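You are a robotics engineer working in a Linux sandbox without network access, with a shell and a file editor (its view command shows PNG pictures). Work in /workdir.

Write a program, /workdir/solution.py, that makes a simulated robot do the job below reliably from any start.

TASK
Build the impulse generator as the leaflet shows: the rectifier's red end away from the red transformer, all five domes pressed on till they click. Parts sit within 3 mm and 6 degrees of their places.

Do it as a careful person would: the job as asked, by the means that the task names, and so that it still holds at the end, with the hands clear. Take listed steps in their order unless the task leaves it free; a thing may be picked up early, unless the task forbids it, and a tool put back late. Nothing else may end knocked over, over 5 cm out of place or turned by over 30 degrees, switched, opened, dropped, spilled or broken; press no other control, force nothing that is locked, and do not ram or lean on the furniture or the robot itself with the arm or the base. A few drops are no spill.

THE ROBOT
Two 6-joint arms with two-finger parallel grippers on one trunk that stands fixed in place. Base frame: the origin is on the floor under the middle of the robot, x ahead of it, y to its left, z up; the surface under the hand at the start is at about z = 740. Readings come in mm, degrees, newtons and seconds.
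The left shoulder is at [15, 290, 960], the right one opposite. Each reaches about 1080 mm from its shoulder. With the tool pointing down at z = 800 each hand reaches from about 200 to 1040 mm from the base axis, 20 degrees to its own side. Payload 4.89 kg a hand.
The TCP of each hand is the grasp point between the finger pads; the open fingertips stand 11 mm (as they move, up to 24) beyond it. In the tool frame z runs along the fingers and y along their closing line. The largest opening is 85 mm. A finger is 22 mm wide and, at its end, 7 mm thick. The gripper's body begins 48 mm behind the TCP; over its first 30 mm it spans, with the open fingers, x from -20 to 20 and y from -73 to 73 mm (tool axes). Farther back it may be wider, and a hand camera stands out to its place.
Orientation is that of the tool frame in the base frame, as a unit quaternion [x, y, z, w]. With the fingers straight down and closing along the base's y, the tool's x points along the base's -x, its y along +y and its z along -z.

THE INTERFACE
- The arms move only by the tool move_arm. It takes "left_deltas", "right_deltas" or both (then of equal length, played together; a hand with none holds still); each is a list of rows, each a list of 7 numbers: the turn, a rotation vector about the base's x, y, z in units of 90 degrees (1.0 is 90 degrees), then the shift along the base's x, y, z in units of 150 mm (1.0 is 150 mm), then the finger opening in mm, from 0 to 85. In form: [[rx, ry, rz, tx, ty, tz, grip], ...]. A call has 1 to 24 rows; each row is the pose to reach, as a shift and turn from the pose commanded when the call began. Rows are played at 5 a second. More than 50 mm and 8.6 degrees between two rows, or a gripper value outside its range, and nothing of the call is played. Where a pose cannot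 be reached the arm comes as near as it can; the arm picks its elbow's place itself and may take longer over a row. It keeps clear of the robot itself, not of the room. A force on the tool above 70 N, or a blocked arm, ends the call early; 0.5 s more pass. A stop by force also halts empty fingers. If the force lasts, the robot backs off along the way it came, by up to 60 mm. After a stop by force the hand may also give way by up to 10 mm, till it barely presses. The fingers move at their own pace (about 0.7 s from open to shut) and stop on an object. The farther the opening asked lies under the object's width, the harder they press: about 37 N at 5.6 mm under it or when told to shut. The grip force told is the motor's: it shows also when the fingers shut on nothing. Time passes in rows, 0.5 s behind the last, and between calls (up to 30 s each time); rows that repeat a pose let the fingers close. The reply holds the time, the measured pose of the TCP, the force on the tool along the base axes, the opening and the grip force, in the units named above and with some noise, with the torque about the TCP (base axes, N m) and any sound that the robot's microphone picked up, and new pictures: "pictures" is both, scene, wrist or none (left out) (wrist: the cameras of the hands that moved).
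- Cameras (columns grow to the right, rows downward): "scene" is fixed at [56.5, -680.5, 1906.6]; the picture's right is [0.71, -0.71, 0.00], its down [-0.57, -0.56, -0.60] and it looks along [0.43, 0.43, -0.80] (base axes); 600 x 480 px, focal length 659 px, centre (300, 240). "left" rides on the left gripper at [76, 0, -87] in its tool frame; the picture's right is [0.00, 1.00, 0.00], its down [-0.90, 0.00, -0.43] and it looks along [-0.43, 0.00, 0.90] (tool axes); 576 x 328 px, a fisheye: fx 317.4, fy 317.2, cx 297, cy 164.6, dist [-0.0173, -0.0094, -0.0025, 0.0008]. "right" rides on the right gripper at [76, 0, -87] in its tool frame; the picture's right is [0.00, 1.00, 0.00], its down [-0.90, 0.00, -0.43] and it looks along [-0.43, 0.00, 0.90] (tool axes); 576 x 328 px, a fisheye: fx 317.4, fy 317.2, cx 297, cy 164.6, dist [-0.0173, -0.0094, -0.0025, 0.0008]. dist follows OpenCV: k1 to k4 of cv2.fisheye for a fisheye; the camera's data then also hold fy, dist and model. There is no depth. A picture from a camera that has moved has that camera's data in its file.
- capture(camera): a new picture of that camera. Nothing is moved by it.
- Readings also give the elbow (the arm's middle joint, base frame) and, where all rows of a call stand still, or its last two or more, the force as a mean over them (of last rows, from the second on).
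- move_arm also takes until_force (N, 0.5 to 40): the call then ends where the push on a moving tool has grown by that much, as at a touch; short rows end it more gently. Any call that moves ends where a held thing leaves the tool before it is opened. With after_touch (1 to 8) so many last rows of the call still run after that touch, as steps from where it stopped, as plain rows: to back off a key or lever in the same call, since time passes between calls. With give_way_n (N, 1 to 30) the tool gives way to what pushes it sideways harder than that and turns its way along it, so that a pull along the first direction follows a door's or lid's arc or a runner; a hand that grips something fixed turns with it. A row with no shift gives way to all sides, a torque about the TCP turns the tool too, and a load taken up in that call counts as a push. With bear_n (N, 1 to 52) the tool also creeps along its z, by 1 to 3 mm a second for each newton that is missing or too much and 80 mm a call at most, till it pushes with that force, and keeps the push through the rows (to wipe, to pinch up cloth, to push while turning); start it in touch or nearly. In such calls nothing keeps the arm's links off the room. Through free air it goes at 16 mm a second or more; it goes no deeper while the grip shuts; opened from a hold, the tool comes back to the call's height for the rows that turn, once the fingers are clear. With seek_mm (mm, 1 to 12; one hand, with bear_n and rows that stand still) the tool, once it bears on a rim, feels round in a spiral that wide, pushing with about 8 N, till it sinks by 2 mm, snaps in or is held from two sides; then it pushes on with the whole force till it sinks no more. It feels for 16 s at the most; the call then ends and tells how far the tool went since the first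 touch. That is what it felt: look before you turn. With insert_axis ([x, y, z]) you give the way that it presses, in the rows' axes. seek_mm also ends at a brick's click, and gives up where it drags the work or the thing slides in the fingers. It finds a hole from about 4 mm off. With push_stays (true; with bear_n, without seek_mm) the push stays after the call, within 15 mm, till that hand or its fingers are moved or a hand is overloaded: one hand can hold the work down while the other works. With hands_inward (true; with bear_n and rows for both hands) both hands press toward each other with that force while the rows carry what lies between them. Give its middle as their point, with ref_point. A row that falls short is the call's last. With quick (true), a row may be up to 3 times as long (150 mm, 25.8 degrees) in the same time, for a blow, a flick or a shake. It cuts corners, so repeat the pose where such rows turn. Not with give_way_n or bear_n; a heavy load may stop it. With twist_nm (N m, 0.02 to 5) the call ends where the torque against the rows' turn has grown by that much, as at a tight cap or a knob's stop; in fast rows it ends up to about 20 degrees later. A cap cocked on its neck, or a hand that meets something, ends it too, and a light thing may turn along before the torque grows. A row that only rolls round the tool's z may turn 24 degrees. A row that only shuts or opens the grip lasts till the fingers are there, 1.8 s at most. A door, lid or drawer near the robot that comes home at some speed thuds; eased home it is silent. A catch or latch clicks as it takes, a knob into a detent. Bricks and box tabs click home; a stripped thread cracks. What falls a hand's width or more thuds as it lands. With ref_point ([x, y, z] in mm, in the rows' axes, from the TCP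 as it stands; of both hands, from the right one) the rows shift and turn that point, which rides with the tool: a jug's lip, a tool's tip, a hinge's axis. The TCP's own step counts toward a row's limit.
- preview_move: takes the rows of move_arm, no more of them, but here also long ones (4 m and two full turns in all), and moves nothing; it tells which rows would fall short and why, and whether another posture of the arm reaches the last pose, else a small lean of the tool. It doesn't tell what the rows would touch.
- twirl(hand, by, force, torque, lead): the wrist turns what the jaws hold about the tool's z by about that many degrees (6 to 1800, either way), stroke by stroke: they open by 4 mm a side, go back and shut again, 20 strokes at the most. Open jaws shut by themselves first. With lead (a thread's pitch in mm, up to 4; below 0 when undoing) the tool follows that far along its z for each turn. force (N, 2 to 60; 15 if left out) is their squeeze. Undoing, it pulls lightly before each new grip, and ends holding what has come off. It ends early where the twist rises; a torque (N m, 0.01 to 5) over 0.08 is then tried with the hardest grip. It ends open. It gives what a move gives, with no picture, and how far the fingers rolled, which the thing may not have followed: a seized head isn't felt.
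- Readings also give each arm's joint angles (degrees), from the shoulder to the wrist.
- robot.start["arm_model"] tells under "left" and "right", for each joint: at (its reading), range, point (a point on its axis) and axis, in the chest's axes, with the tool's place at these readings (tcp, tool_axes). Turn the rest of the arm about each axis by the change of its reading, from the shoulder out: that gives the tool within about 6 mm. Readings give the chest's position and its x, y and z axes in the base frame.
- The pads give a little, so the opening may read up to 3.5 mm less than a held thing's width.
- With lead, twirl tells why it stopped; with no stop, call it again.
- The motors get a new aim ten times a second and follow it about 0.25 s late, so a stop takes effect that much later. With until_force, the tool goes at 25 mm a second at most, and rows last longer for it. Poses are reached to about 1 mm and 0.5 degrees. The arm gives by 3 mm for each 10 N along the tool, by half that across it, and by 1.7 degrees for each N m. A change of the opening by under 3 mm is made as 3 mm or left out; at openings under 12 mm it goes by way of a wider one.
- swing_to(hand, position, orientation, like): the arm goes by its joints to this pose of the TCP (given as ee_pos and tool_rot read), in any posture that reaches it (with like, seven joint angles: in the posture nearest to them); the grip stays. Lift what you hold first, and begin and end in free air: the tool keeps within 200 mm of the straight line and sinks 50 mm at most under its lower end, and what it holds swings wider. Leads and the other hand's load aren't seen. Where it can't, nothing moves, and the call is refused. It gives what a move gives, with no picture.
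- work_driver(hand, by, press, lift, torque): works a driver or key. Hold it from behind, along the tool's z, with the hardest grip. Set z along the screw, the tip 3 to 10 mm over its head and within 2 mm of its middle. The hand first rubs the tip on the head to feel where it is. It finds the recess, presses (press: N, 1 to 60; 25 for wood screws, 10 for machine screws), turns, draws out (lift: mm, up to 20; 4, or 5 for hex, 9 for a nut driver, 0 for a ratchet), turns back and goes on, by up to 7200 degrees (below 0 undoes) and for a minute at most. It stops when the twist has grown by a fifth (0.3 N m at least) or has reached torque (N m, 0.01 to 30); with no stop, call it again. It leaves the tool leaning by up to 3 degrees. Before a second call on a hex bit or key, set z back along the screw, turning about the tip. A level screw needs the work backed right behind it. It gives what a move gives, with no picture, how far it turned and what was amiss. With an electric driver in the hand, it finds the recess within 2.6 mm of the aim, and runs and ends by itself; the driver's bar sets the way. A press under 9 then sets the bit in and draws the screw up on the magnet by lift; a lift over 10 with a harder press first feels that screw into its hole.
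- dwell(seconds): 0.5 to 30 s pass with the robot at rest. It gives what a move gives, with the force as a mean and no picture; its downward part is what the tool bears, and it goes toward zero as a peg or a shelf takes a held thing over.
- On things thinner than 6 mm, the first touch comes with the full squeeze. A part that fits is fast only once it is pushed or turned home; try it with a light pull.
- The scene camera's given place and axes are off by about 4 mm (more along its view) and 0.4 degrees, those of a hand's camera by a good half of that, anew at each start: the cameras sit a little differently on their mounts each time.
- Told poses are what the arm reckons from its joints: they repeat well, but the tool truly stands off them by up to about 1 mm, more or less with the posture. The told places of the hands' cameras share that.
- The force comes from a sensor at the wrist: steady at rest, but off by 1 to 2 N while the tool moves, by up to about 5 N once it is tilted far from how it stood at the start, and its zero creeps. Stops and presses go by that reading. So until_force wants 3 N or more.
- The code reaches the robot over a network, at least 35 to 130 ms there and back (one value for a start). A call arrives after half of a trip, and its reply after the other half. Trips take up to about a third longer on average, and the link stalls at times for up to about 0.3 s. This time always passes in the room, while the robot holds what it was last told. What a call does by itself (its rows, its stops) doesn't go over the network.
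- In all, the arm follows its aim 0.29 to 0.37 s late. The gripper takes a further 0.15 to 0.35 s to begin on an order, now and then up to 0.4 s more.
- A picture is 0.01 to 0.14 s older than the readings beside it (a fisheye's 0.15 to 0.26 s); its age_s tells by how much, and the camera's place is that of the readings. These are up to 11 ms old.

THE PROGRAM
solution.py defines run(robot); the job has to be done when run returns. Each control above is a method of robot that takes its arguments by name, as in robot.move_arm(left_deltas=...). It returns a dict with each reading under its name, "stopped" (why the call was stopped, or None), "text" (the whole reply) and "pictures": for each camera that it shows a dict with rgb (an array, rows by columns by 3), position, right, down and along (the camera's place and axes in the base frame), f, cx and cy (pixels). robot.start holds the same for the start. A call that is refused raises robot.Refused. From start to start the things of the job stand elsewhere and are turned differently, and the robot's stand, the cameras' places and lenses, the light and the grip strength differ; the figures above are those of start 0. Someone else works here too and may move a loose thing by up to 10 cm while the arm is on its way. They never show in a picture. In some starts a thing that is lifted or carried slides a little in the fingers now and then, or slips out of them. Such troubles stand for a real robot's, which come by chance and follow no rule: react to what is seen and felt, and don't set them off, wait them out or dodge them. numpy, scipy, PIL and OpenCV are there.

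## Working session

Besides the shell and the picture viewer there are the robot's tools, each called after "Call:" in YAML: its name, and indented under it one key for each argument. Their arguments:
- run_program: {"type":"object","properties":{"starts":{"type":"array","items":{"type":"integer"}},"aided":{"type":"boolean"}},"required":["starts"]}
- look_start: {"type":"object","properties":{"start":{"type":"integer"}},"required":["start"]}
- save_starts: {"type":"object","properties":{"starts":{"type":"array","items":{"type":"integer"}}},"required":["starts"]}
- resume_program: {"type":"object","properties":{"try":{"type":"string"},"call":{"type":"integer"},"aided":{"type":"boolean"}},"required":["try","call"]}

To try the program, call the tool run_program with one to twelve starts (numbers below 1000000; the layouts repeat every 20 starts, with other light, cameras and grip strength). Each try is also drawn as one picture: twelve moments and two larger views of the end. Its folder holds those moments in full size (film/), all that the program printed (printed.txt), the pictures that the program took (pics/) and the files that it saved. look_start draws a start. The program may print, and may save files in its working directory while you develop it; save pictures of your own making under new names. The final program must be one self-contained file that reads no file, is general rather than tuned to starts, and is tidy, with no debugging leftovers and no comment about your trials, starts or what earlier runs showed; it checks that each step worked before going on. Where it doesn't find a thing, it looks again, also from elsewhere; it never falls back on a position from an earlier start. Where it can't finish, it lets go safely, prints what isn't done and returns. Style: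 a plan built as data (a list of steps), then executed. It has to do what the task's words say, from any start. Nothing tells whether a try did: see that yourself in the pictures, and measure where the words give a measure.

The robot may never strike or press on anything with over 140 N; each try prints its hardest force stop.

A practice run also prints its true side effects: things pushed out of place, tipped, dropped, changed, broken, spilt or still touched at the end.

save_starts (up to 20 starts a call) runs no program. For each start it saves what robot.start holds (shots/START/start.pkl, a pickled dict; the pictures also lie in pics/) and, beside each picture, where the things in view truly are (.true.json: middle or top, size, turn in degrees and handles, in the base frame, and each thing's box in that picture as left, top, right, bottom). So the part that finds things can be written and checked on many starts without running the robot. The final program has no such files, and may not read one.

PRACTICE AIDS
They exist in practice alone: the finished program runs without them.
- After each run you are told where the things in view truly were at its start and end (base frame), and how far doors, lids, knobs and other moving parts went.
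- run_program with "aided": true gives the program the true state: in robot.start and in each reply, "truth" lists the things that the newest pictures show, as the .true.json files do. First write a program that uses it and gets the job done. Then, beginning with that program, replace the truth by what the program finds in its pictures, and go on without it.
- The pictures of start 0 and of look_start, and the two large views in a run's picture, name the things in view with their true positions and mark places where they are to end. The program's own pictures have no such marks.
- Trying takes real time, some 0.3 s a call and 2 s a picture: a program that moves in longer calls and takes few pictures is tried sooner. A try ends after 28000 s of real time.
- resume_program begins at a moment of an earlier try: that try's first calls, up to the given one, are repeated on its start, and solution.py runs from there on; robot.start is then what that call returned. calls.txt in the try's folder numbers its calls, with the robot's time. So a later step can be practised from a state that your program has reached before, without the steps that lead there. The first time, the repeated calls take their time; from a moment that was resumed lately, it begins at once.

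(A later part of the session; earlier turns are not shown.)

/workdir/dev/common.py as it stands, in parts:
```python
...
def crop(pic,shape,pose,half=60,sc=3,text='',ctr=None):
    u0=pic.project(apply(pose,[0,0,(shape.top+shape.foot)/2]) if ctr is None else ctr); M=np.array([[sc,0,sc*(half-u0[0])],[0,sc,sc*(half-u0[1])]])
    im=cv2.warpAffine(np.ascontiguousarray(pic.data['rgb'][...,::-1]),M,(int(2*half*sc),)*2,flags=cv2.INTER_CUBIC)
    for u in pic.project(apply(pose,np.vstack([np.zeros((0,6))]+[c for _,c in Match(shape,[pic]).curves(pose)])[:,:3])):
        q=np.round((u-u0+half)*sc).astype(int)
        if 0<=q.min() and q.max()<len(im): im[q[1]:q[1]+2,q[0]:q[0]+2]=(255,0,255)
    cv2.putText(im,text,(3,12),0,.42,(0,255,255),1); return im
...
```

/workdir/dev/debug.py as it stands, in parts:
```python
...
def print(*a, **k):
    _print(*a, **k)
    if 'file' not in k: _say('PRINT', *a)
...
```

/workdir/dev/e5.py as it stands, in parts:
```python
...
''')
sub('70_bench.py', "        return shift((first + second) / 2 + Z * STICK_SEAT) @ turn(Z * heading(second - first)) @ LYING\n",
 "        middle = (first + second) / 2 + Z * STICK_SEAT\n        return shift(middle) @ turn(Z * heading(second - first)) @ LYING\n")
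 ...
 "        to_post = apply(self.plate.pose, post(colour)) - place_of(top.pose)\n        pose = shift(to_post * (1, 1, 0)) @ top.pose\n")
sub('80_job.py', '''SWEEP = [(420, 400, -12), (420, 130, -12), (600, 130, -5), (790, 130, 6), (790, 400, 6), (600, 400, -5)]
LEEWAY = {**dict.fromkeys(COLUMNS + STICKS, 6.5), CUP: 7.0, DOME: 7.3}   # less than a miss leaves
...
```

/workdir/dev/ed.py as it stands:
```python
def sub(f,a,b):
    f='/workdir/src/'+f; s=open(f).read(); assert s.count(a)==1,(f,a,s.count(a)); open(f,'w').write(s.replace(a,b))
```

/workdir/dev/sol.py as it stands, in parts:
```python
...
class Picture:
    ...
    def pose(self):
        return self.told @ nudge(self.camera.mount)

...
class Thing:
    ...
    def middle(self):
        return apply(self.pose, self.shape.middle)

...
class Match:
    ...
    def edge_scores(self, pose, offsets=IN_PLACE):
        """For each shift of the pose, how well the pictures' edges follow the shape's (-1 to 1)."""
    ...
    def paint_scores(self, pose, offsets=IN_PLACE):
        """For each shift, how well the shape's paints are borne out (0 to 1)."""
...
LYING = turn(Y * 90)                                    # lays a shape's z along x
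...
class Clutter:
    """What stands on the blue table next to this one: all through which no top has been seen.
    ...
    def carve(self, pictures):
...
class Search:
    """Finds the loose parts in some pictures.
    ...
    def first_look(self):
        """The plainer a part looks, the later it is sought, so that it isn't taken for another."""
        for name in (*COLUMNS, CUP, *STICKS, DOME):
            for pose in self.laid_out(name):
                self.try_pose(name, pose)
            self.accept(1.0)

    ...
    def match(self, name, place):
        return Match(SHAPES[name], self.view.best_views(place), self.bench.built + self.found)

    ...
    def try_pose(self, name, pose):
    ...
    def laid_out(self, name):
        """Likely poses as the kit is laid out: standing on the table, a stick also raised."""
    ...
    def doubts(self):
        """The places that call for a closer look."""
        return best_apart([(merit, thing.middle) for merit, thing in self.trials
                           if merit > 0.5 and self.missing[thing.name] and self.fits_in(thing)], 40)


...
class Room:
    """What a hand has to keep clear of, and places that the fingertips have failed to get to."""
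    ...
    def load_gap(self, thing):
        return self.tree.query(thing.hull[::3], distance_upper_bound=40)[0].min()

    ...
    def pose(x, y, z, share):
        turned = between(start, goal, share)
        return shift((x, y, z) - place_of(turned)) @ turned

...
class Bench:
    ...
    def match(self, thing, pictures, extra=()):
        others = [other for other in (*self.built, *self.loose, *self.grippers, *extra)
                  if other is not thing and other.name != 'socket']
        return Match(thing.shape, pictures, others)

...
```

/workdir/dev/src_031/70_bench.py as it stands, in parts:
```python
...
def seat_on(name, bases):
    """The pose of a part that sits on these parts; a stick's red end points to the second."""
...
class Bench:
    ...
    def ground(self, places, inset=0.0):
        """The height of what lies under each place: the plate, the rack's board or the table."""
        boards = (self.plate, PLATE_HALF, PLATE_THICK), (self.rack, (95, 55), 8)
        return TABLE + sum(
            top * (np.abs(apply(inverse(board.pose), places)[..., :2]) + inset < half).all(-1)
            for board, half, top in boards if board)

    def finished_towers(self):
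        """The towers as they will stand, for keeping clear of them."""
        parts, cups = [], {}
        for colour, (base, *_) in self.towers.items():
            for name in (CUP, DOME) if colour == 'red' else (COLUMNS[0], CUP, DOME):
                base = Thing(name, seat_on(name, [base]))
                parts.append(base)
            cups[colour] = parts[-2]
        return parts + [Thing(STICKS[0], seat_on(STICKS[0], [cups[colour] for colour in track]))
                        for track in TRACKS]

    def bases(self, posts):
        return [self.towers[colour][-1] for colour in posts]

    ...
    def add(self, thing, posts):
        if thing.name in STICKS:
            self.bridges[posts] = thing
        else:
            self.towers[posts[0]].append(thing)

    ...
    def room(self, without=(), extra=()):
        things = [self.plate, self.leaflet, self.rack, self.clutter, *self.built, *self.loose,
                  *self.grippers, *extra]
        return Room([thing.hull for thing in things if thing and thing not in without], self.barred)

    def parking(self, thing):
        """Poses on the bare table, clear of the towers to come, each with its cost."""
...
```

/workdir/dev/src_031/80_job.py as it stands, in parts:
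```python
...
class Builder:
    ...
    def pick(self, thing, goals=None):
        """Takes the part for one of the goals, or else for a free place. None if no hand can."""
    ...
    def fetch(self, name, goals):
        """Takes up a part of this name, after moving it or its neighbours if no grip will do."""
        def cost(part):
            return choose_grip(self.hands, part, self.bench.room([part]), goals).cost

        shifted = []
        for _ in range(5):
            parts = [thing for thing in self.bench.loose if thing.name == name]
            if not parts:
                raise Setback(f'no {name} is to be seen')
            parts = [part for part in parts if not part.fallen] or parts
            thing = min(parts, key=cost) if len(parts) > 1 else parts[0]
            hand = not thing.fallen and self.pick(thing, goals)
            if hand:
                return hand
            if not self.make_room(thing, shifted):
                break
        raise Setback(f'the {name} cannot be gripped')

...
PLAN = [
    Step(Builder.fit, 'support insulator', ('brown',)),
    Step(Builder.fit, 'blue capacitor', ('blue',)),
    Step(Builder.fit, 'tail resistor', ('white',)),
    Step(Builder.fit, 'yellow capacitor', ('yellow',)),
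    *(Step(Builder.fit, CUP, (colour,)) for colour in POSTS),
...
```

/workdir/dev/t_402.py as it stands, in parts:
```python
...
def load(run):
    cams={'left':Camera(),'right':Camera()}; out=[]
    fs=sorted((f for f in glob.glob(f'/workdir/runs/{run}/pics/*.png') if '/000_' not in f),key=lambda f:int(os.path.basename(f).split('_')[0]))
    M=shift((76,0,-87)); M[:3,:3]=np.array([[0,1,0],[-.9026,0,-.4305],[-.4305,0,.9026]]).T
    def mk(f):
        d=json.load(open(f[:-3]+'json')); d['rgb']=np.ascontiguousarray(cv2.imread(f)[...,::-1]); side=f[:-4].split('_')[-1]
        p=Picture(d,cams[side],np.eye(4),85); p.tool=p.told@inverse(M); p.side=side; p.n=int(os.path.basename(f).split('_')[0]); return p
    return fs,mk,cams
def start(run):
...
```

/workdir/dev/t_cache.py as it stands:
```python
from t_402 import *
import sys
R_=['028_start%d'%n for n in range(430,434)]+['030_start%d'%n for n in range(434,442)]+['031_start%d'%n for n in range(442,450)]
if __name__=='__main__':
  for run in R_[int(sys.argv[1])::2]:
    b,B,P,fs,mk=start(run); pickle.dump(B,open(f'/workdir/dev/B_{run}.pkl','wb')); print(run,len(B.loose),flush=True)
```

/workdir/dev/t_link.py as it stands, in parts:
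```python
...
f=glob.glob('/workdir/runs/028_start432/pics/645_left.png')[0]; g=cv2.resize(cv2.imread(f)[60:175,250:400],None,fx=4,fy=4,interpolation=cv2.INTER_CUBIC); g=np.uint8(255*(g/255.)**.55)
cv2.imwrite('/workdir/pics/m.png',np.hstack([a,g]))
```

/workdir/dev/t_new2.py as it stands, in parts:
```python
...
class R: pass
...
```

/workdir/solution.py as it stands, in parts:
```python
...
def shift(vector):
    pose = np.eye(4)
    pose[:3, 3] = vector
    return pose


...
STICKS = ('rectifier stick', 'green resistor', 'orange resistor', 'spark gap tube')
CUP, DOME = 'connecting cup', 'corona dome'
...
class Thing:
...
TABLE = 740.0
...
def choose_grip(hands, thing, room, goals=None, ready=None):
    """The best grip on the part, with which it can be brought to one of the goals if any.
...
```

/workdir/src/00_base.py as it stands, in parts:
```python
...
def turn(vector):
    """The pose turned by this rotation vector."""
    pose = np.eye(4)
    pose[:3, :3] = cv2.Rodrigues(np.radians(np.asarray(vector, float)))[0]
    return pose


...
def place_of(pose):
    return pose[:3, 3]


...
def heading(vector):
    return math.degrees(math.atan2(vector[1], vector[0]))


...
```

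```bash
cd /workdir; sed -n '670,715p' runs/031_start445/calls.txt | cut -c1-260; ls runs/031_start445
```

```text
670 1635.7 s move_arm
671 1635.8 s capture
672 1638.6 s move_arm
673 1638.7 s capture
674 1641.2 s move_arm
675 1641.3 s capture
676 1643.7 s move_arm
677 1643.8 s capture
678 1646.7 s move_arm
679 1646.8 s capture
680 1649.2 s move_arm
681 1649.3 s capture
682 1651.6 s move_arm
683 1655.7 s move_arm
684 1655.8 s capture
685 1659.5 s move_arm
686 1693.8 s move_arm
687 1693.8 s capture
688 1697.8 s move_arm
689 1701.7 s move_arm
690 1701.8 s capture
691 1705.5 s move_arm
692 1709.6 s move_arm
693 1709.7 s capture
694 1713.6 s move_arm
695 1717.9 s move_arm
696 1718.0 s capture
697 1721.9 s move_arm
698 1757.0 s move_arm
699 1757.1 s capture
700 1761.0 s move_arm
701 1761.0 s capture
702 1762.7 s move_arm
703 1763.9 s move_arm
704 1767.2 s move_arm
705 1769.5 s move_arm
706 1769.6 s capture
707 1772.5 s move_arm
708 1772.5 s capture
709 1775.0 s move_arm
710 1775.1 s capture
711 1777.6 s move_arm
712 1777.7 s capture
713 1780.5 s move_arm
714 1780.6 s capture
715 1783.1 s move_arm
calls.txt
film
film.png
pics
printed.txt
solution.py
```

```bash
cd /workdir/dev; python - <<'E'
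from ed import sub
sub('70_bench.py','''    def finished_towers(self):
''','''    def may_lean(self, thing):
        """Whether a round part leans, or might do so unseen as it isn't on the bare table."""
        raised = thing.name not in STICKS and self.ground(thing.hull, 3).max() > TABLE
        return thing.fallen or raised

    def finished_towers(self):
''')
sub('80_job.py','''            parts = [part for part in parts if not part.fallen] or parts
''','''            parts = [part for part in parts if not self.bench.may_lean(part)] or parts
''')
sub('80_job.py','''            hand = not thing.fallen and self.pick(thing, goals)
''','''            hand = not self.bench.may_lean(thing) and self.pick(thing, goals)
''')
E
cd /workdir; bash dev/mk.sh final; python dev/lint.py; awk 'length>100' src/*.py; cd dev; python - <<'E'
from t_402 import *
from t_cache import R_
n=0
for run in R_:
    B=pickle.load(open(f'B_{run}.pkl','rb'))
    for t in B.loose:
        n+=1
        if B.may_lean(t): print(run,t.name,t.middle)
print(n)
r=R(); r.start=pickle.load(open('/workdir/shots/0/start.pkl','rb')); b=Builder(r)
for h in b.hands: h.aim=h.home
B=pickle.load(open('B_031_start445.pkl','rb')); b.bench=B
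for st in PLAN[:-2]:
    if st.action is Builder.fit: B.add(Thing(st.part,seat_on(st.part,B.bases(st.posts))),st.posts)
t=Thing(DOME,shift((622,-355,748))); B.loose=[t]; print(B.may_lean(t))
c=choose_grip(b.hands,t,B.room([t]),B.parking(t)); print(c.cost,c.hand and c.hand.side)
E
cd /workdir; cp solution.py dev/final_h.py; cp -r src dev/src_033
```

```text
unused globals set()
unused methods set()
unused attrs set()
unused in hides {'eye'}
360
True
0.9755089055406827 right
```

Call:
run_program:
  starts: [464,459,450,451,452,453,454,455]

```text
start 464: the program ran to its end; ended at 1060 s after 474 calls; force stops 0; side effects: none; picture: runs/033_start464/film.png
truly, at the start (base frame, mm): support insulator middle [812.0, 6.0, 787.0], turned -128.0 degrees; blue capacitor middle [672.0, 390.0, 787.0], turned 129.0 degrees; tail resistor middle [556.0, 209.0, 787.0], turned 38.0 degrees; yellow capacitor middle [576.0, 24.0, 787.0], turned 146.0 degrees; connecting cup middle [558.0, -54.0, 757.0], turned 99.0 degrees; connecting cup middle [542.0, 120.0, 757.0], turned -143.0 degrees; connecting cup middle [779.0, 223.0, 757.0], turned -13.0 degrees; connecting cup middle [563.0, 321.0, 757.0], turned 96.0 degrees; connecting cup middle [667.0, 248.0, 757.0], turned -36.0 degrees; rectifier stick middle [718.0, -160.0, 749.0], turned -8.0 degrees; green resistor middle [663.0, -326.0, 749.0], turned 178.0 degrees; spark gap tube middle [794.0, -246.0, 766.0], turned -90.0 degrees; orange resistor middle [692.0, -45.0, 763.0], turned 78.0 degrees; corona dome middle [803.0, -350.0, 752.0], turned -140.0 degrees; corona dome middle [572.0, -196.0, 752.0], turned 110.0 degrees; corona dome middle [531.0, -295.0, 752.0], turned -161.0 degrees
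truly, at the end (base frame, mm): support insulator middle [745.0, 10.0, 807.0], turned -91.0 degrees; blue capacitor middle [745.0, -95.0, 807.0], turned 90.0 degrees; tail resistor middle [640.0, -95.0, 807.0], turned 1.0 degrees; yellow capacitor middle [640.0, 10.0, 807.0], turned -180.0 degrees; connecting cup middle [745.0, 9.0, 862.0], turned 90.0 degrees; connecting cup middle [745.0, -95.0, 862.0], turned -180.0 degrees; connecting cup middle [640.0, 9.0, 862.0], turned 1.0 degrees; connecting cup middle [745.0, 114.0, 862.0], turned 90.0 degrees; connecting cup middle [640.0, -95.0, 862.0], turned -89.0 degrees; rectifier stick middle [745.0, 61.0, 864.0], turned -90.0 degrees; green resistor middle [745.0, -43.0, 864.0], turned -90.0 degrees; spark gap tube middle [694.0, -95.0, 864.0], turned -180.0 degrees; orange resistor middle [640.0, -43.0, 864.0], turned 90.0 degrees; corona dome middle [640.0, -95.0, 883.0], turned -120.0 degrees; corona dome middle [745.0, 114.0, 883.0], turned 140.0 degrees; corona dome middle [745.0, -95.0, 883.0], turned -132.0 degrees
The impulse generator is built.

start 459: the program ran to its end; ended at 1096 s after 482 calls; force stops 0; side effects: none; picture: runs/033_start459/film.png
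truly, at the start (base frame, mm): support insulator middle [790.0, 198.0, 787.0], turned -53.0 degrees; blue capacitor middle [1003.0, 303.0, 787.0], turned 119.0 degrees; tail resistor middle [583.0, 210.0, 787.0], turned -133.0 degrees; yellow capacitor middle [874.0, 192.0, 787.0], turned 140.0 degrees; connecting cup middle [646.0, 333.0, 757.0], turned 88.0 degrees; connecting cup middle [698.0, 171.0, 757.0], turned 153.0 degrees; connecting cup middle [962.0, 185.0, 757.0], turned -86.0 degrees; connecting cup middle [596.0, -26.0, 757.0], turned -163.0 degrees; connecting cup middle [845.0, 301.0, 757.0], turned 135.0 degrees; rectifier stick middle [796.0, 1.0, 763.0], turned 9.0 degrees; green resistor middle [865.0, -116.0, 749.0], turned 79.0 degrees; spark gap tube middle [699.0, -222.0, 749.0], turned -3.0 degrees; orange resistor middle [571.0, -100.0, 749.0], turned 171.0 degrees; corona dome middle [905.0, -404.0, 752.0], turned -18.0 degrees; corona dome middle [736.0, -398.0, 752.0], turned 95.0 degrees; corona dome middle [660.0, -423.0, 752.0], turned 27.0 degrees
truly, at the end (base frame, mm): support insulator middle [795.0, -40.0, 807.0], turned -90.0 degrees; blue capacitor middle [795.0, -145.0, 807.0], turned 89.0 degrees; tail resistor middle [690.0, -145.0, 807.0], turned -180.0 degrees; yellow capacitor middle [690.0, -40.0, 807.0], turned 91.0 degrees; connecting cup middle [795.0, 64.0, 862.0], turned 90.0 degrees; connecting cup middle [795.0, -145.0, 862.0], turned 89.0 degrees; connecting cup middle [690.0, -40.0, 862.0], turned -1.0 degrees; connecting cup middle [795.0, -40.0, 862.0], turned 179.0 degrees; connecting cup middle [690.0, -145.0, 862.0], turned 91.0 degrees; rectifier stick middle [796.0, 11.0, 864.0], turned -90.0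 degrees; green resistor middle [795.0, -93.0, 864.0], turned 90.0 degrees; spark gap tube middle [743.0, -145.0, 864.0], turned 0.0 degrees; orange resistor middle [690.0, -92.0, 864.0], turned 90.0 degrees; corona dome middle [690.0, -40.0, 883.0], turned 32.0 degrees; corona dome middle [690.0, -145.0, 883.0], turned 115.0 degrees; corona dome middle [795.0, -145.0, 883.0], turned 47.0 degrees
The impulse generator is built.

start 450: the program ran to its end; ended at 1555 s after 566 calls; force stops 0; side effects: none; picture: runs/033_start450/film.png
truly, at the start (base frame, mm): support insulator middle [786.0, 220.0, 787.0], turned 97.0 degrees; blue capacitor middle [387.0, 228.0, 787.0], turned 102.0 degrees; tail resistor middle [593.0, 360.0, 787.0], turned 58.0 degrees; yellow capacitor middle [370.0, 329.0, 787.0], turned 66.0 degrees; connecting cup middle [408.0, 125.0, 757.0], turned 97.0 degrees; connecting cup middle [613.0, 257.0, 757.0], turned -4.0 degrees; connecting cup middle [474.0, 303.0, 757.0], turned -174.0 degrees; connecting cup middle [372.0, 3.0, 757.0], turned 118.0 degrees; connecting cup middle [477.0, 233.0, 757.0], turned -84.0 degrees; rectifier stick middle [541.0, 64.0, 763.0], turned -100.0 degrees; green resistor middle [587.0, -261.0, 757.0], turned 151.0 degrees; spark gap tube middle [605.0, -44.0, 763.0], turned -154.0 degrees; orange resistor middle [354.0, -255.0, 749.0], turned -120.0 degrees; corona dome middle [656.0, -154.0, 752.0], turned -177.0 degrees; corona dome middle [428.0, -339.0, 752.0], turned 85.0 degrees; corona dome middle [756.0, -354.0, 752.0], turned -81.0 degrees
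truly, at the end (base frame, mm): support insulator middle [595.0, 10.0, 807.0], turned 89.0 degrees; blue capacitor middle [595.0, -95.0, 807.0], turned 90.0 degrees; tail resistor middle [490.0, -95.0, 807.0], turned 0.0 degrees; yellow capacitor middle [490.0, 10.0, 807.0], turned 0.0 degrees; connecting cup middle [595.0, 115.0, 862.0], turned 89.0 degrees; connecting cup middle [490.0, 10.0, 862.0], turned 0.0 degrees; connecting cup middle [490.0, -95.0, 862.0], turned -179.0 degrees; connecting cup middle [595.0, 9.0, 862.0], turned 91.0 degrees; connecting cup middle [595.0, -95.0, 862.0], turned -92.0 degrees; rectifier stick middle [594.0, 62.0, 864.0], turned -90.0 degrees; green resistor middle [596.0, -42.0, 864.0], turned -90.0 degrees; spark gap tube middle [605.0, -44.0, 763.0], turned -154.0 degrees; orange resistor middle [354.0, -255.0, 749.0], turned -120.0 degrees; corona dome middle [466.0, 224.0, 752.0], turned 122.0 degrees; corona dome middle [428.0, -339.0, 752.0], turned 85.0 degrees; corona dome middle [756.0, -354.0, 752.0], turned -81.0 degrees
fit the spark gap tube at blue and white: the spark gap tube cannot be gripped
fit the spark gap tube at blue and white: the spark gap tube cannot be gripped
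fit the spark gap tube at blue and white: the spark gap tube cannot be gripped
fit the spark gap tube at blue and white: the spark gap tube cannot be gripped
fit the spark gap tube at blue and white: the spark gap tube cannot be gripped
fit the spark gap tube at blue and white: the spark gap tube cannot be gripped
fit the spark gap tube at blue and white: the spark gap tube cannot be gripped
fit the spark gap tube at blue and white: the spark gap tube cannot be gripped
fit the spark gap tube at blue and white: the spark gap tube cannot be gripped
fit the spark gap tube at blue and white: the spark gap tube cannot be gripped
Stopping: the step was tried ten times. Not done:
  fit the spark gap tube at blue and white
  fit the orange resistor at white and yellow
  fit the corona dome at red
  press the corona dome at red
  fit the corona dome at brown
  press the corona dome at brown
  fit the corona dome at blue
  press the corona dome at blue
  fit the corona dome at white
  press the corona dome at white
  fit the corona dome at yellow
  press the corona dome at yellow

start 451: the program ran to its end; ended at 1546 s after 650 calls; force stops 0; side effects: none; picture: runs/033_start451/film.png
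truly, at the start (base frame, mm): support insulator middle [778.0, 104.0, 787.0], turned 158.0 degrees; blue capacitor middle [891.0, 422.0, 787.0], turned -25.0 degrees; tail resistor middle [646.0, 319.0, 787.0], turned -130.0 degrees; yellow capacitor middle [501.0, 152.0, 787.0], turned 145.0 degrees; connecting cup middle [548.0, 326.0, 757.0], turned -146.0 degrees; connecting cup middle [516.0, 428.0, 757.0], turned -159.0 degrees; connecting cup middle [475.0, 242.0, 757.0], turned 108.0 degrees; connecting cup middle [785.0, 355.0, 757.0], turned -168.0 degrees; connecting cup middle [644.0, 411.0, 757.0], turned 68.0 degrees; rectifier stick middle [771.0, -27.0, 753.0], turned 36.0 degrees; green resistor middle [586.0, 17.0, 763.0], turned -156.0 degrees; spark gap tube middle [755.0, -84.0, 758.0], turned 9.0 degrees; orange resistor middle [570.0, -343.0, 749.0], turned -24.0 degrees; corona dome middle [830.0, -303.0, 752.0], turned -57.0 degrees; corona dome middle [751.0, -299.0, 752.0], turned 151.0 degrees; corona dome middle [463.0, 32.0, 752.0], turned 138.0 degrees
truly, at the end (base frame, mm): support insulator middle [695.0, 60.0, 807.0], turned -178.0 degrees; blue capacitor middle [695.0, -45.0, 807.0], turned -90.0 degrees; tail resistor middle [590.0, -45.0, 807.0], turned 178.0 degrees; yellow capacitor middle [590.0, 60.0, 807.0], turned -179.0 degrees; connecting cup middle [695.0, -45.0, 862.0], turned -180.0 degrees; connecting cup middle [695.0, 165.0, 862.0], turned 180.0 degrees; connecting cup middle [695.0, 60.0, 862.0], turned 90.0 degrees; connecting cup middle [590.0, 60.0, 862.0], turned -180.0 degrees; connecting cup middle [590.0, -45.0, 862.0], turned -1.0 degrees; rectifier stick middle [696.0, 112.0, 864.0], turned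 -90.0 degrees; green resistor middle [695.0, 8.0, 864.0], turned -90.0 degrees; spark gap tube middle [643.0, -46.0, 864.0], turned 0.0 degrees; orange resistor middle [590.0, 8.0, 864.0], turned 90.0 degrees; corona dome middle [590.0, 60.0, 883.0], turned 3.0 degrees; corona dome middle [590.0, -45.0, 883.0], turned -179.0 degrees; corona dome middle [695.0, 165.0, 883.0], turned 158.0 degrees
fit the connecting cup at red: the fingers missed the connecting cup
fit the connecting cup at yellow: the left arm was stopped: stopped in row 5 (left hand): the held thing left the tool; the commanded pose is now the measured one
fit the corona dome at red: the left arm was stopped: stopped in row 11 (left hand): the held thing left the tool; the commanded pose is now the measured one
The impulse generator is built.

start 452: the program ran to its end; ended at 1239 s after 529 calls; force stops 0; side effects: none; picture: runs/033_start452/film.png
truly, at the start (base frame, mm): support insulator middle [783.0, 51.0, 787.0], turned 34.0 degrees; blue capacitor middle [755.0, 259.0, 787.0], turned 171.0 degrees; tail resistor middle [833.0, 298.0, 787.0], turned 64.0 degrees; yellow capacitor middle [616.0, 388.0, 787.0], turned -178.0 degrees; connecting cup middle [590.0, 274.0, 757.0], turned -96.0 degrees; connecting cup middle [499.0, 245.0, 757.0], turned -12.0 degrees; connecting cup middle [683.0, 240.0, 757.0], turned -130.0 degrees; connecting cup middle [463.0, 9.0, 757.0], turned -44.0 degrees; connecting cup middle [512.0, 141.0, 757.0], turned -172.0 degrees; rectifier stick middle [568.0, -279.0, 749.0], turned -91.0 degrees; green resistor middle [601.0, -170.0, 749.0], turned -174.0 degrees; spark gap tube middle [664.0, -68.0, 763.0], turned 61.0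 degrees; orange resistor middle [640.0, 21.0, 765.0], turned 179.0 degrees; corona dome middle [579.0, -374.0, 752.0], turned 132.0 degrees; corona dome middle [735.0, -342.0, 752.0], turned -108.0 degrees; corona dome middle [443.0, -146.0, 752.0], turned -46.0 degrees
truly, at the end (base frame, mm): support insulator middle [695.0, 10.0, 807.0], turned 0.0 degrees; blue capacitor middle [695.0, -95.0, 807.0], turned 179.0 degrees; tail resistor middle [590.0, -95.0, 807.0], turned 0.0 degrees; yellow capacitor middle [590.0, 10.0, 807.0], turned 179.0 degrees; connecting cup middle [590.0, 10.0, 862.0], turned 180.0 degrees; connecting cup middle [695.0, 115.0, 862.0], turned 1.0 degrees; connecting cup middle [590.0, -95.0, 862.0], turned -180.0 degrees; connecting cup middle [695.0, -95.0, 862.0], turned -91.0 degrees; connecting cup middle [695.0, 10.0, 862.0], turned 179.0 degrees; rectifier stick middle [696.0, 62.0, 864.0], turned -90.0 degrees; green resistor middle [695.0, -43.0, 864.0], turned 90.0 degrees; spark gap tube middle [643.0, -94.0, 864.0], turned 0.0 degrees; orange resistor middle [591.0, -43.0, 864.0], turned 90.0 degrees; corona dome middle [695.0, 10.0, 883.0], turned -158.0 degrees; corona dome middle [590.0, 10.0, 883.0], turned -78.0 degrees; corona dome middle [695.0, 115.0, 883.0], turned -37.0 degrees
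fit the connecting cup at brown: the right arm was stopped: stopped in row 6 (right hand): the held thing left the tool; the commanded pose is now the measured one
The impulse generator is built.

start 453: the program ran to its end; ended at 1051 s after 460 calls; force stops 0; side effects: none; picture: runs/033_start453/film.png
truly, at the start (base frame, mm): support insulator middle [639.0, 284.0, 787.0], turned -94.0 degrees; blue capacitor middle [462.0, 263.0, 787.0], turned 46.0 degrees; tail resistor middle [805.0, 270.0, 787.0], turned 77.0 degrees; yellow capacitor middle [713.0, -27.0, 787.0], turned -81.0 degrees; connecting cup middle [551.0, 277.0, 757.0], turned 20.0 degrees; connecting cup middle [498.0, 88.0, 757.0], turned 159.0 degrees; connecting cup middle [437.0, -100.0, 757.0], turned 87.0 degrees; connecting cup middle [713.0, 203.0, 757.0], turned -41.0 degrees; connecting cup middle [606.0, 178.0, 757.0], turned 136.0 degrees; rectifier stick middle [466.0, -195.0, 753.0], turned -11.0 degrees; green resistor middle [517.0, -362.0, 753.0], turned 22.0 degrees; spark gap tube middle [704.0, -205.0, 758.0], turned -175.0 degrees; orange resistor middle [593.0, -460.0, 749.0], turned 3.0 degrees; corona dome middle [642.0, -523.0, 752.0], turned 146.0 degrees; corona dome middle [420.0, -275.0, 752.0], turned 89.0 degrees; corona dome middle [902.0, -431.0, 752.0], turned 50.0 degrees
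truly, at the end (base frame, mm): support insulator middle [645.0, -140.0, 807.0], turned -92.0 degrees; blue capacitor middle [645.0, -245.0, 807.0], turned -1.0 degrees; tail resistor middle [540.0, -245.0, 807.0], turned 0.0 degrees; yellow capacitor middle [540.0, -140.0, 807.0], turned -89.0 degrees; connecting cup middle [645.0, -141.0, 862.0], turned 0.0 degrees; connecting cup middle [645.0, -246.0, 862.0], turned 90.0 degrees; connecting cup middle [645.0, -35.0, 862.0], turned 90.0 degrees; connecting cup middle [540.0, -140.0, 862.0], turned -89.0 degrees; connecting cup middle [540.0, -245.0, 862.0], turned 89.0 degrees; rectifier stick middle [645.0, -88.0, 864.0], turned -90.0 degrees; green resistor middle [645.0, -193.0, 864.0], turned 90.0 degrees; spark gap tube middle [593.0, -246.0, 864.0], turned 180.0 degrees; orange resistor middle [540.0, -193.0, 864.0], turned 90.0 degrees; corona dome middle [645.0, -246.0, 883.0], turned 176.0 degrees; corona dome middle [645.0, -35.0, 883.0], turned 109.0 degrees; corona dome middle [540.0, -140.0, 883.0], turned 70.0 degrees
The impulse generator is built.

start 454: the program ran to its end; ended at 1252 s after 531 calls; force stops 0; side effects: none; picture: runs/033_start454/film.png
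truly, at the start (base frame, mm): support insulator middle [824.0, 133.0, 787.0], turned -92.0 degrees; blue capacitor middle [825.0, 474.0, 787.0], turned 13.0 degrees; tail resistor middle [892.0, 354.0, 787.0], turned -107.0 degrees; yellow capacitor middle [770.0, 279.0, 787.0], turned 14.0 degrees; connecting cup middle [551.0, 26.0, 757.0], turned -114.0 degrees; connecting cup middle [550.0, 259.0, 757.0], turned 34.0 degrees; connecting cup middle [807.0, 374.0, 757.0], turned -141.0 degrees; connecting cup middle [683.0, 264.0, 757.0], turned 170.0 degrees; connecting cup middle [554.0, 117.0, 757.0], turned -140.0 degrees; rectifier stick middle [532.0, -334.0, 749.0], turned -55.0 degrees; green resistor middle [674.0, -33.0, 763.0], turned -87.0 degrees; spark gap tube middle [703.0, 49.0, 763.0], turned 110.0 degrees; orange resistor middle [561.0, -167.0, 749.0], turned 1.0 degrees; corona dome middle [716.0, -295.0, 752.0], turned 150.0 degrees; corona dome middle [933.0, -314.0, 752.0], turned -73.0 degrees; corona dome middle [616.0, -335.0, 752.0], turned -112.0 degrees
truly, at the end (base frame, mm): support insulator middle [745.0, 60.0, 807.0], turned -90.0 degrees; blue capacitor middle [745.0, -46.0, 807.0], turned 0.0 degrees; tail resistor middle [640.0, -46.0, 807.0], turned -90.0 degrees; yellow capacitor middle [640.0, 60.0, 807.0], turned -1.0 degrees; connecting cup middle [745.0, 164.0, 862.0], turned -91.0 degrees; connecting cup middle [640.0, 60.0, 862.0], turned 1.0 degrees; connecting cup middle [640.0, -45.0, 862.0], turned 180.0 degrees; connecting cup middle [745.0, 60.0, 862.0], turned 180.0 degrees; connecting cup middle [746.0, -46.0, 862.0], turned -180.0 degrees; rectifier stick middle [745.0, 112.0, 864.0], turned -91.0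 degrees; green resistor middle [745.0, 7.0, 864.0], turned -90.0 degrees; spark gap tube middle [694.0, -45.0, 864.0], turned 180.0 degrees; orange resistor middle [641.0, 8.0, 864.0], turned 90.0 degrees; corona dome middle [640.0, -45.0, 883.0], turned -140.0 degrees; corona dome middle [640.0, 60.0, 883.0], turned -23.0 degrees; corona dome middle [746.0, -46.0, 883.0], turned -42.0 degrees
fit the connecting cup at brown: the fingers met something on their way to the connecting cup
The impulse generator is built.

start 455: the program ran to its end; ended at 969 s after 442 calls; force stops 0; side effects: none; picture: runs/033_start455/film.png
truly, at the start (base frame, mm): support insulator middle [888.0, 219.0, 787.0], turned 77.0 degrees; blue capacitor middle [870.0, 326.0, 787.0], turned 123.0 degrees; tail resistor middle [794.0, 143.0, 787.0], turned -30.0 degrees; yellow capacitor middle [573.0, 140.0, 787.0], turned 87.0 degrees; connecting cup middle [604.0, 205.0, 757.0], turned 171.0 degrees; connecting cup middle [526.0, -42.0, 757.0], turned 91.0 degrees; connecting cup middle [537.0, -107.0, 757.0], turned 154.0 degrees; connecting cup middle [694.0, 124.0, 757.0], turned -91.0 degrees; connecting cup middle [541.0, 328.0, 757.0], turned -89.0 degrees; rectifier stick middle [572.0, -211.0, 753.0], turned -33.0 degrees; green resistor middle [683.0, -100.0, 763.0], turned 70.0 degrees; spark gap tube middle [601.0, -281.0, 749.0], turned 61.0 degrees; orange resistor middle [878.0, -402.0, 749.0], turned 100.0 degrees; corona dome middle [530.0, -400.0, 752.0], turned -85.0 degrees; corona dome middle [756.0, -458.0, 752.0], turned -3.0 degrees; corona dome middle [523.0, -473.0, 752.0], turned 75.0 degrees
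truly, at the end (base frame, mm): support insulator middle [745.0, -90.0, 807.0], turned 90.0 degrees; blue capacitor middle [745.0, -195.0, 807.0], turned 90.0 degrees; tail resistor middle [640.0, -195.0, 807.0], turned -90.0 degrees; yellow capacitor middle [640.0, -90.0, 807.0], turned 90.0 degrees; connecting cup middle [640.0, -195.0, 862.0], turned 180.0 degrees; connecting cup middle [745.0, 15.0, 862.0], turned 90.0 degrees; connecting cup middle [745.0, -91.0, 862.0], turned 180.0 degrees; connecting cup middle [745.0, -195.0, 862.0], turned -90.0 degrees; connecting cup middle [640.0, -90.0, 862.0], turned -90.0 degrees; rectifier stick middle [745.0, -37.0, 864.0], turned -90.0 degrees; green resistor middle [745.0, -142.0, 864.0], turned 90.0 degrees; spark gap tube middle [692.0, -196.0, 864.0], turned 0.0 degrees; orange resistor middle [640.0, -143.0, 864.0], turned -90.0 degrees; corona dome middle [640.0, -90.0, 883.0], turned -25.0 degrees; corona dome middle [745.0, -195.0, 883.0], turned 17.0 degrees; corona dome middle [745.0, 15.0, 883.0], turned 115.0 degrees
The impulse generator is built.
```

```bash
cd /workdir/dev; cat > t_450.py <<'E'
from t_402 import *
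b,B,P,fs,mk=start('033_start450'); pickle.dump(B,open('B_033_start450.pkl','wb'))
G=choose_grip.__globals__; new=G['finger_boxes']
def old(o,c=None):
    x=new(o,c); return np.delete(x,[1,6],0)
for B in (B,pickle.load(open('B_028_start430.pkl','rb'))):
    b.bench=B; towers=B.finished_towers(); site=Room([t.hull for t in towers])
    print(len(B.loose))
    for t in B.loose:
        if site.tree.query(t.middle)[0]<110:
            out=[]
            for f in (old,new):
                G['finger_boxes']=f
                out+=[round(float(choose_grip(b.hands,t,B.room([t],e)).cost),1) for e in ((),towers)]
            print(t.name,t.middle.round(),round(site.load_gap(t),1),out)
N={int(os.path.basename(f).split('_')[0]):f for f in fs}
print([(n,N[n][-9:-4][-4:],place_of(mk(N[n]).tool).round().tolist()) for n in N if 40<n<150])
E
python t_450.py
```

```text
18
connecting cup [372.   3. 757.] inf [0.0, 0.0, 0.0, 0.0]
corona dome [ 388. -127.  752.] inf [0.0, 0.0, 0.0, 0.0]
corona dome [ 656. -154.  752.] inf [0.1, 1.2, 0.1, 1.2]
rectifier stick [532.  64. 764.] 26.3 [0.8, 8.7, 0.8, 8.7]
18
connecting cup [371.   3. 757.] inf [0.0, 0.0, 0.0, 0.0]
spark gap tube [605. -45. 763.] 13.4 [2.1, 14.9, 2.1, 14.9]
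corona dome [ 656. -154.  752.] inf [0.1, 1.2, 0.1, 1.2]
corona dome [ 386. -127.  752.] inf [0.0, 0.0, 0.0, 0.0]
rectifier stick [531.  65. 764.] 27.0 [1.2, 7.4, 1.2, 7.4]
[(42, 'left', [545.0, 5.0, 976.0]), (46, 'ight', [545.0, 7.0, 975.0]), (48, 'ight', [544.0, 7.0, 944.0]), (51, 'ight', [543.0, 6.0, 975.0]), (55, 'left', [532.0, 63.0, 902.0]), (60, 'left', [540.0, 64.0, 887.0]), (62, 'left', [533.0, 55.0, 886.0]), (71, 'left', [431.0, -262.0, 813.0]), (80, 'left', [430.0, -262.0, 886.0]), (83, 'left', [788.0, 219.0, 886.0]), (91, 'left', [618.0, -0.0, 882.0]), (100, 'left', [595.0, 9.0, 902.0]), (102, 'left', [388.0, 228.0, 886.0]), (112, 'left', [617.0, -109.0, 881.0]), (121, 'left', [596.0, -96.0, 901.0]), (123, 'left', [594.0, 359.0, 886.0]), (132, 'left', [511.0, -111.0, 881.0]), (141, 'left', [491.0, -95.0, 901.0]), (144, 'left', [372.0, 329.0, 886.0])]
```

View /workdir/runs/033_start450/film.png

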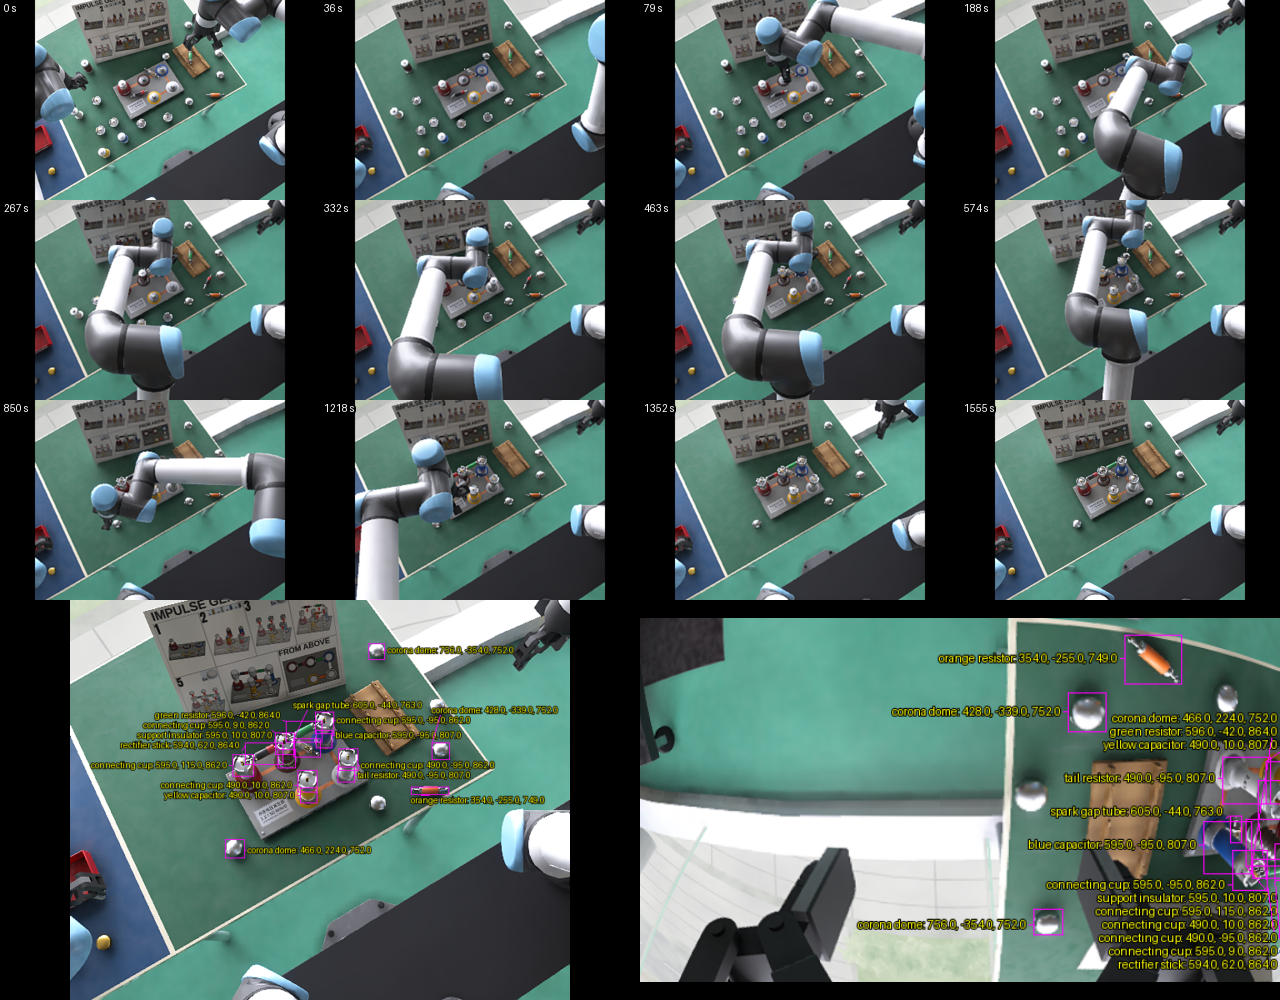

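```bash
cd /workdir/dev; cat > t_450b.py <<'E'
from t_402 import *
b,B,P,fs,mk=start('033_start450')
print([(t.name[:6],t.middle.round().tolist()) for t in B.loose if t.name in STICKS], B.table, place_of(B.leaflet.pose))
B.loose=[]; B.clutter=Clutter(B.table); B.clutter.carve(P)
S=Search(P,B); S.first_look(); print(dict(S.missing),S.doubts())
name='spark gap tube'; ims=[]
tr=sorted([(m,t) for m,t in S.trials if t.name==name],key=lambda x:-x[0])
for m,t in tr: print(round(m,2),t.middle.round(),round(heading(t.pose[:3,2])),t.pose[2,2].round(2))
S.found=[t for t in S.found if t.name!=name]
S.trials=[]; S.try_pose(name,shift((605,-44,763))@turn(Z*-154)@LYING); m,t=S.trials[0]; print('true',m,t.middle,heading(t.pose[:3,2]))
for th in (tr[0][1],t):
    mt=S.match(name,th.middle); print(mt.edge_scores(th.pose),mt.paint_scores(th.pose))
    row=[crop(p,th.shape,th.pose,50,2,f'{p.n}') for p in mt.pictures]
    row+= [row[0]*0]*(6-len(row)); ims.append(np.hstack(row))
cv2.imwrite('/workdir/pics/m.png',np.vstack(ims))
S=Search(P,B); print([ (place_of(p).round().tolist(),round(heading(p[:3,2]))) for p in S.laid_out(name)])
E
python t_450b.py; sed -n '/^def stick_shape/,/^def /p' ../src/20_shapes.py; grep -n "spark" ../src/*.py
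```

```text
[('green ', [588.0, -262.0, 757.0]), ('orange', [354.0, -256.0, 749.0]), ('spark ', [1073.0, -229.0, 752.0]), ('rectif', [532.0, 64.0, 764.0])] [[ 330. -418.]
 [1098.  431.]] [759.12455237 -31.25909416 740.        ]
{'rectifier stick': 1} [array([531.51954592,  63.69016445, 763.91483095])]
1.17 [1073. -229.  752.] 166 0.26
1.06 [606. -45. 762.] 26 -0.04
0.8 [1045. -223.  754.] -12 0.04
0.51 [ 330. -268.  751.] -90 -0.08
0.45 [631.  60. 753.] 90 -0.02
0.4 [1024. -198.  748.] 38 0.02
0.38 [ 647. -150.  758.] 137 0.1
0.36 [625. -38. 764.] -84 -0.01
0.36 [570.  46. 756.] -126 -0.01
0.32 [618.  84. 765.] -115 -0.05
0.31 [1088.  203.  748.] -82 -0.04
0.25 [1099. -164.  750.] -85 0.06
0.23 [1094.  113.  753.] 63 0.09
0.0 [511.  14. 759.] 176 0.11
true 1.070614208688356 [606.00943479 -44.43585751 762.41863728] -154.10261206445085
[0.38786487] [0.71416798]
[0.29393216] [0.78966688]
[([1068.0, -229.0, 750.0], 165), ([1092.0, 212.0, 750.0], -75), ([1038.0, -226.0, 750.0], 0), ([1089.0, 116.0, 750.0], 75), ([327.0, -265.0, 750.0], -90), ([1026.0, -190.0, 750.0], 45), ([1098.0, -163.0, 750.0], -90), ([606.0, -43.0, 763.0], 30), ([624.0, 59.0, 763.0], 90), ([627.0, -34.0, 763.0], -90), ([516.0, 17.0, 763.0], 180), ([624.0, 83.0, 763.0], -120), ([642.0, -145.0, 763.0], 135), ([564.0, 47.0, 763.0], -120)]
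def stick_shape(*bands, inside=None):
    """A stick along z; the bands give the paint up to each height of its barrel."""
    ball = arc(4.25, 41.4, 4.25, range(-50, 91, 20), 'grey')
    tail = [(r, -z, paint) for r, z, paint in ball[::-1]]
    barrel = [(9, z, paint) for z, paint in bands]
    outline = tail + [(2.6, -27.1, ''), (8.4, -27.1, '')] + barrel + [(2.6, 27.1, '')] + ball
    return Shape(outline, [(8.4, -27.1)] + [(9, z) for z, _ in bands], inside=inside)


# The plate's frame lies in the middle of its top face.
PLATE_HALF, PLATE_THICK = (95, 150), 14
POSTS = {'red': (50, 105), 'brown': (50, 0), 'blue': (50, -105),
         'white': (-55, -105), 'yellow': (-55, 0)}
TRACKS = [('red', 'brown'), ('brown', 'blue'), ('blue', 'white'), ('white', 'yellow')]


def post(colour, height=0.0):
../src/20_shapes.py:272:    'spark gap tube': stick_shape((-21, 'grey'), (21, 'glass'), (27.1, 'grey'), inside=SPARK_BALLS),
../src/20_shapes.py:277:STICKS = ('rectifier stick', 'green resistor', 'orange resistor', 'spark gap tube')
../src/80_job.py:512:    Step(Builder.fit, 'spark gap tube', ('blue', 'white')),
```

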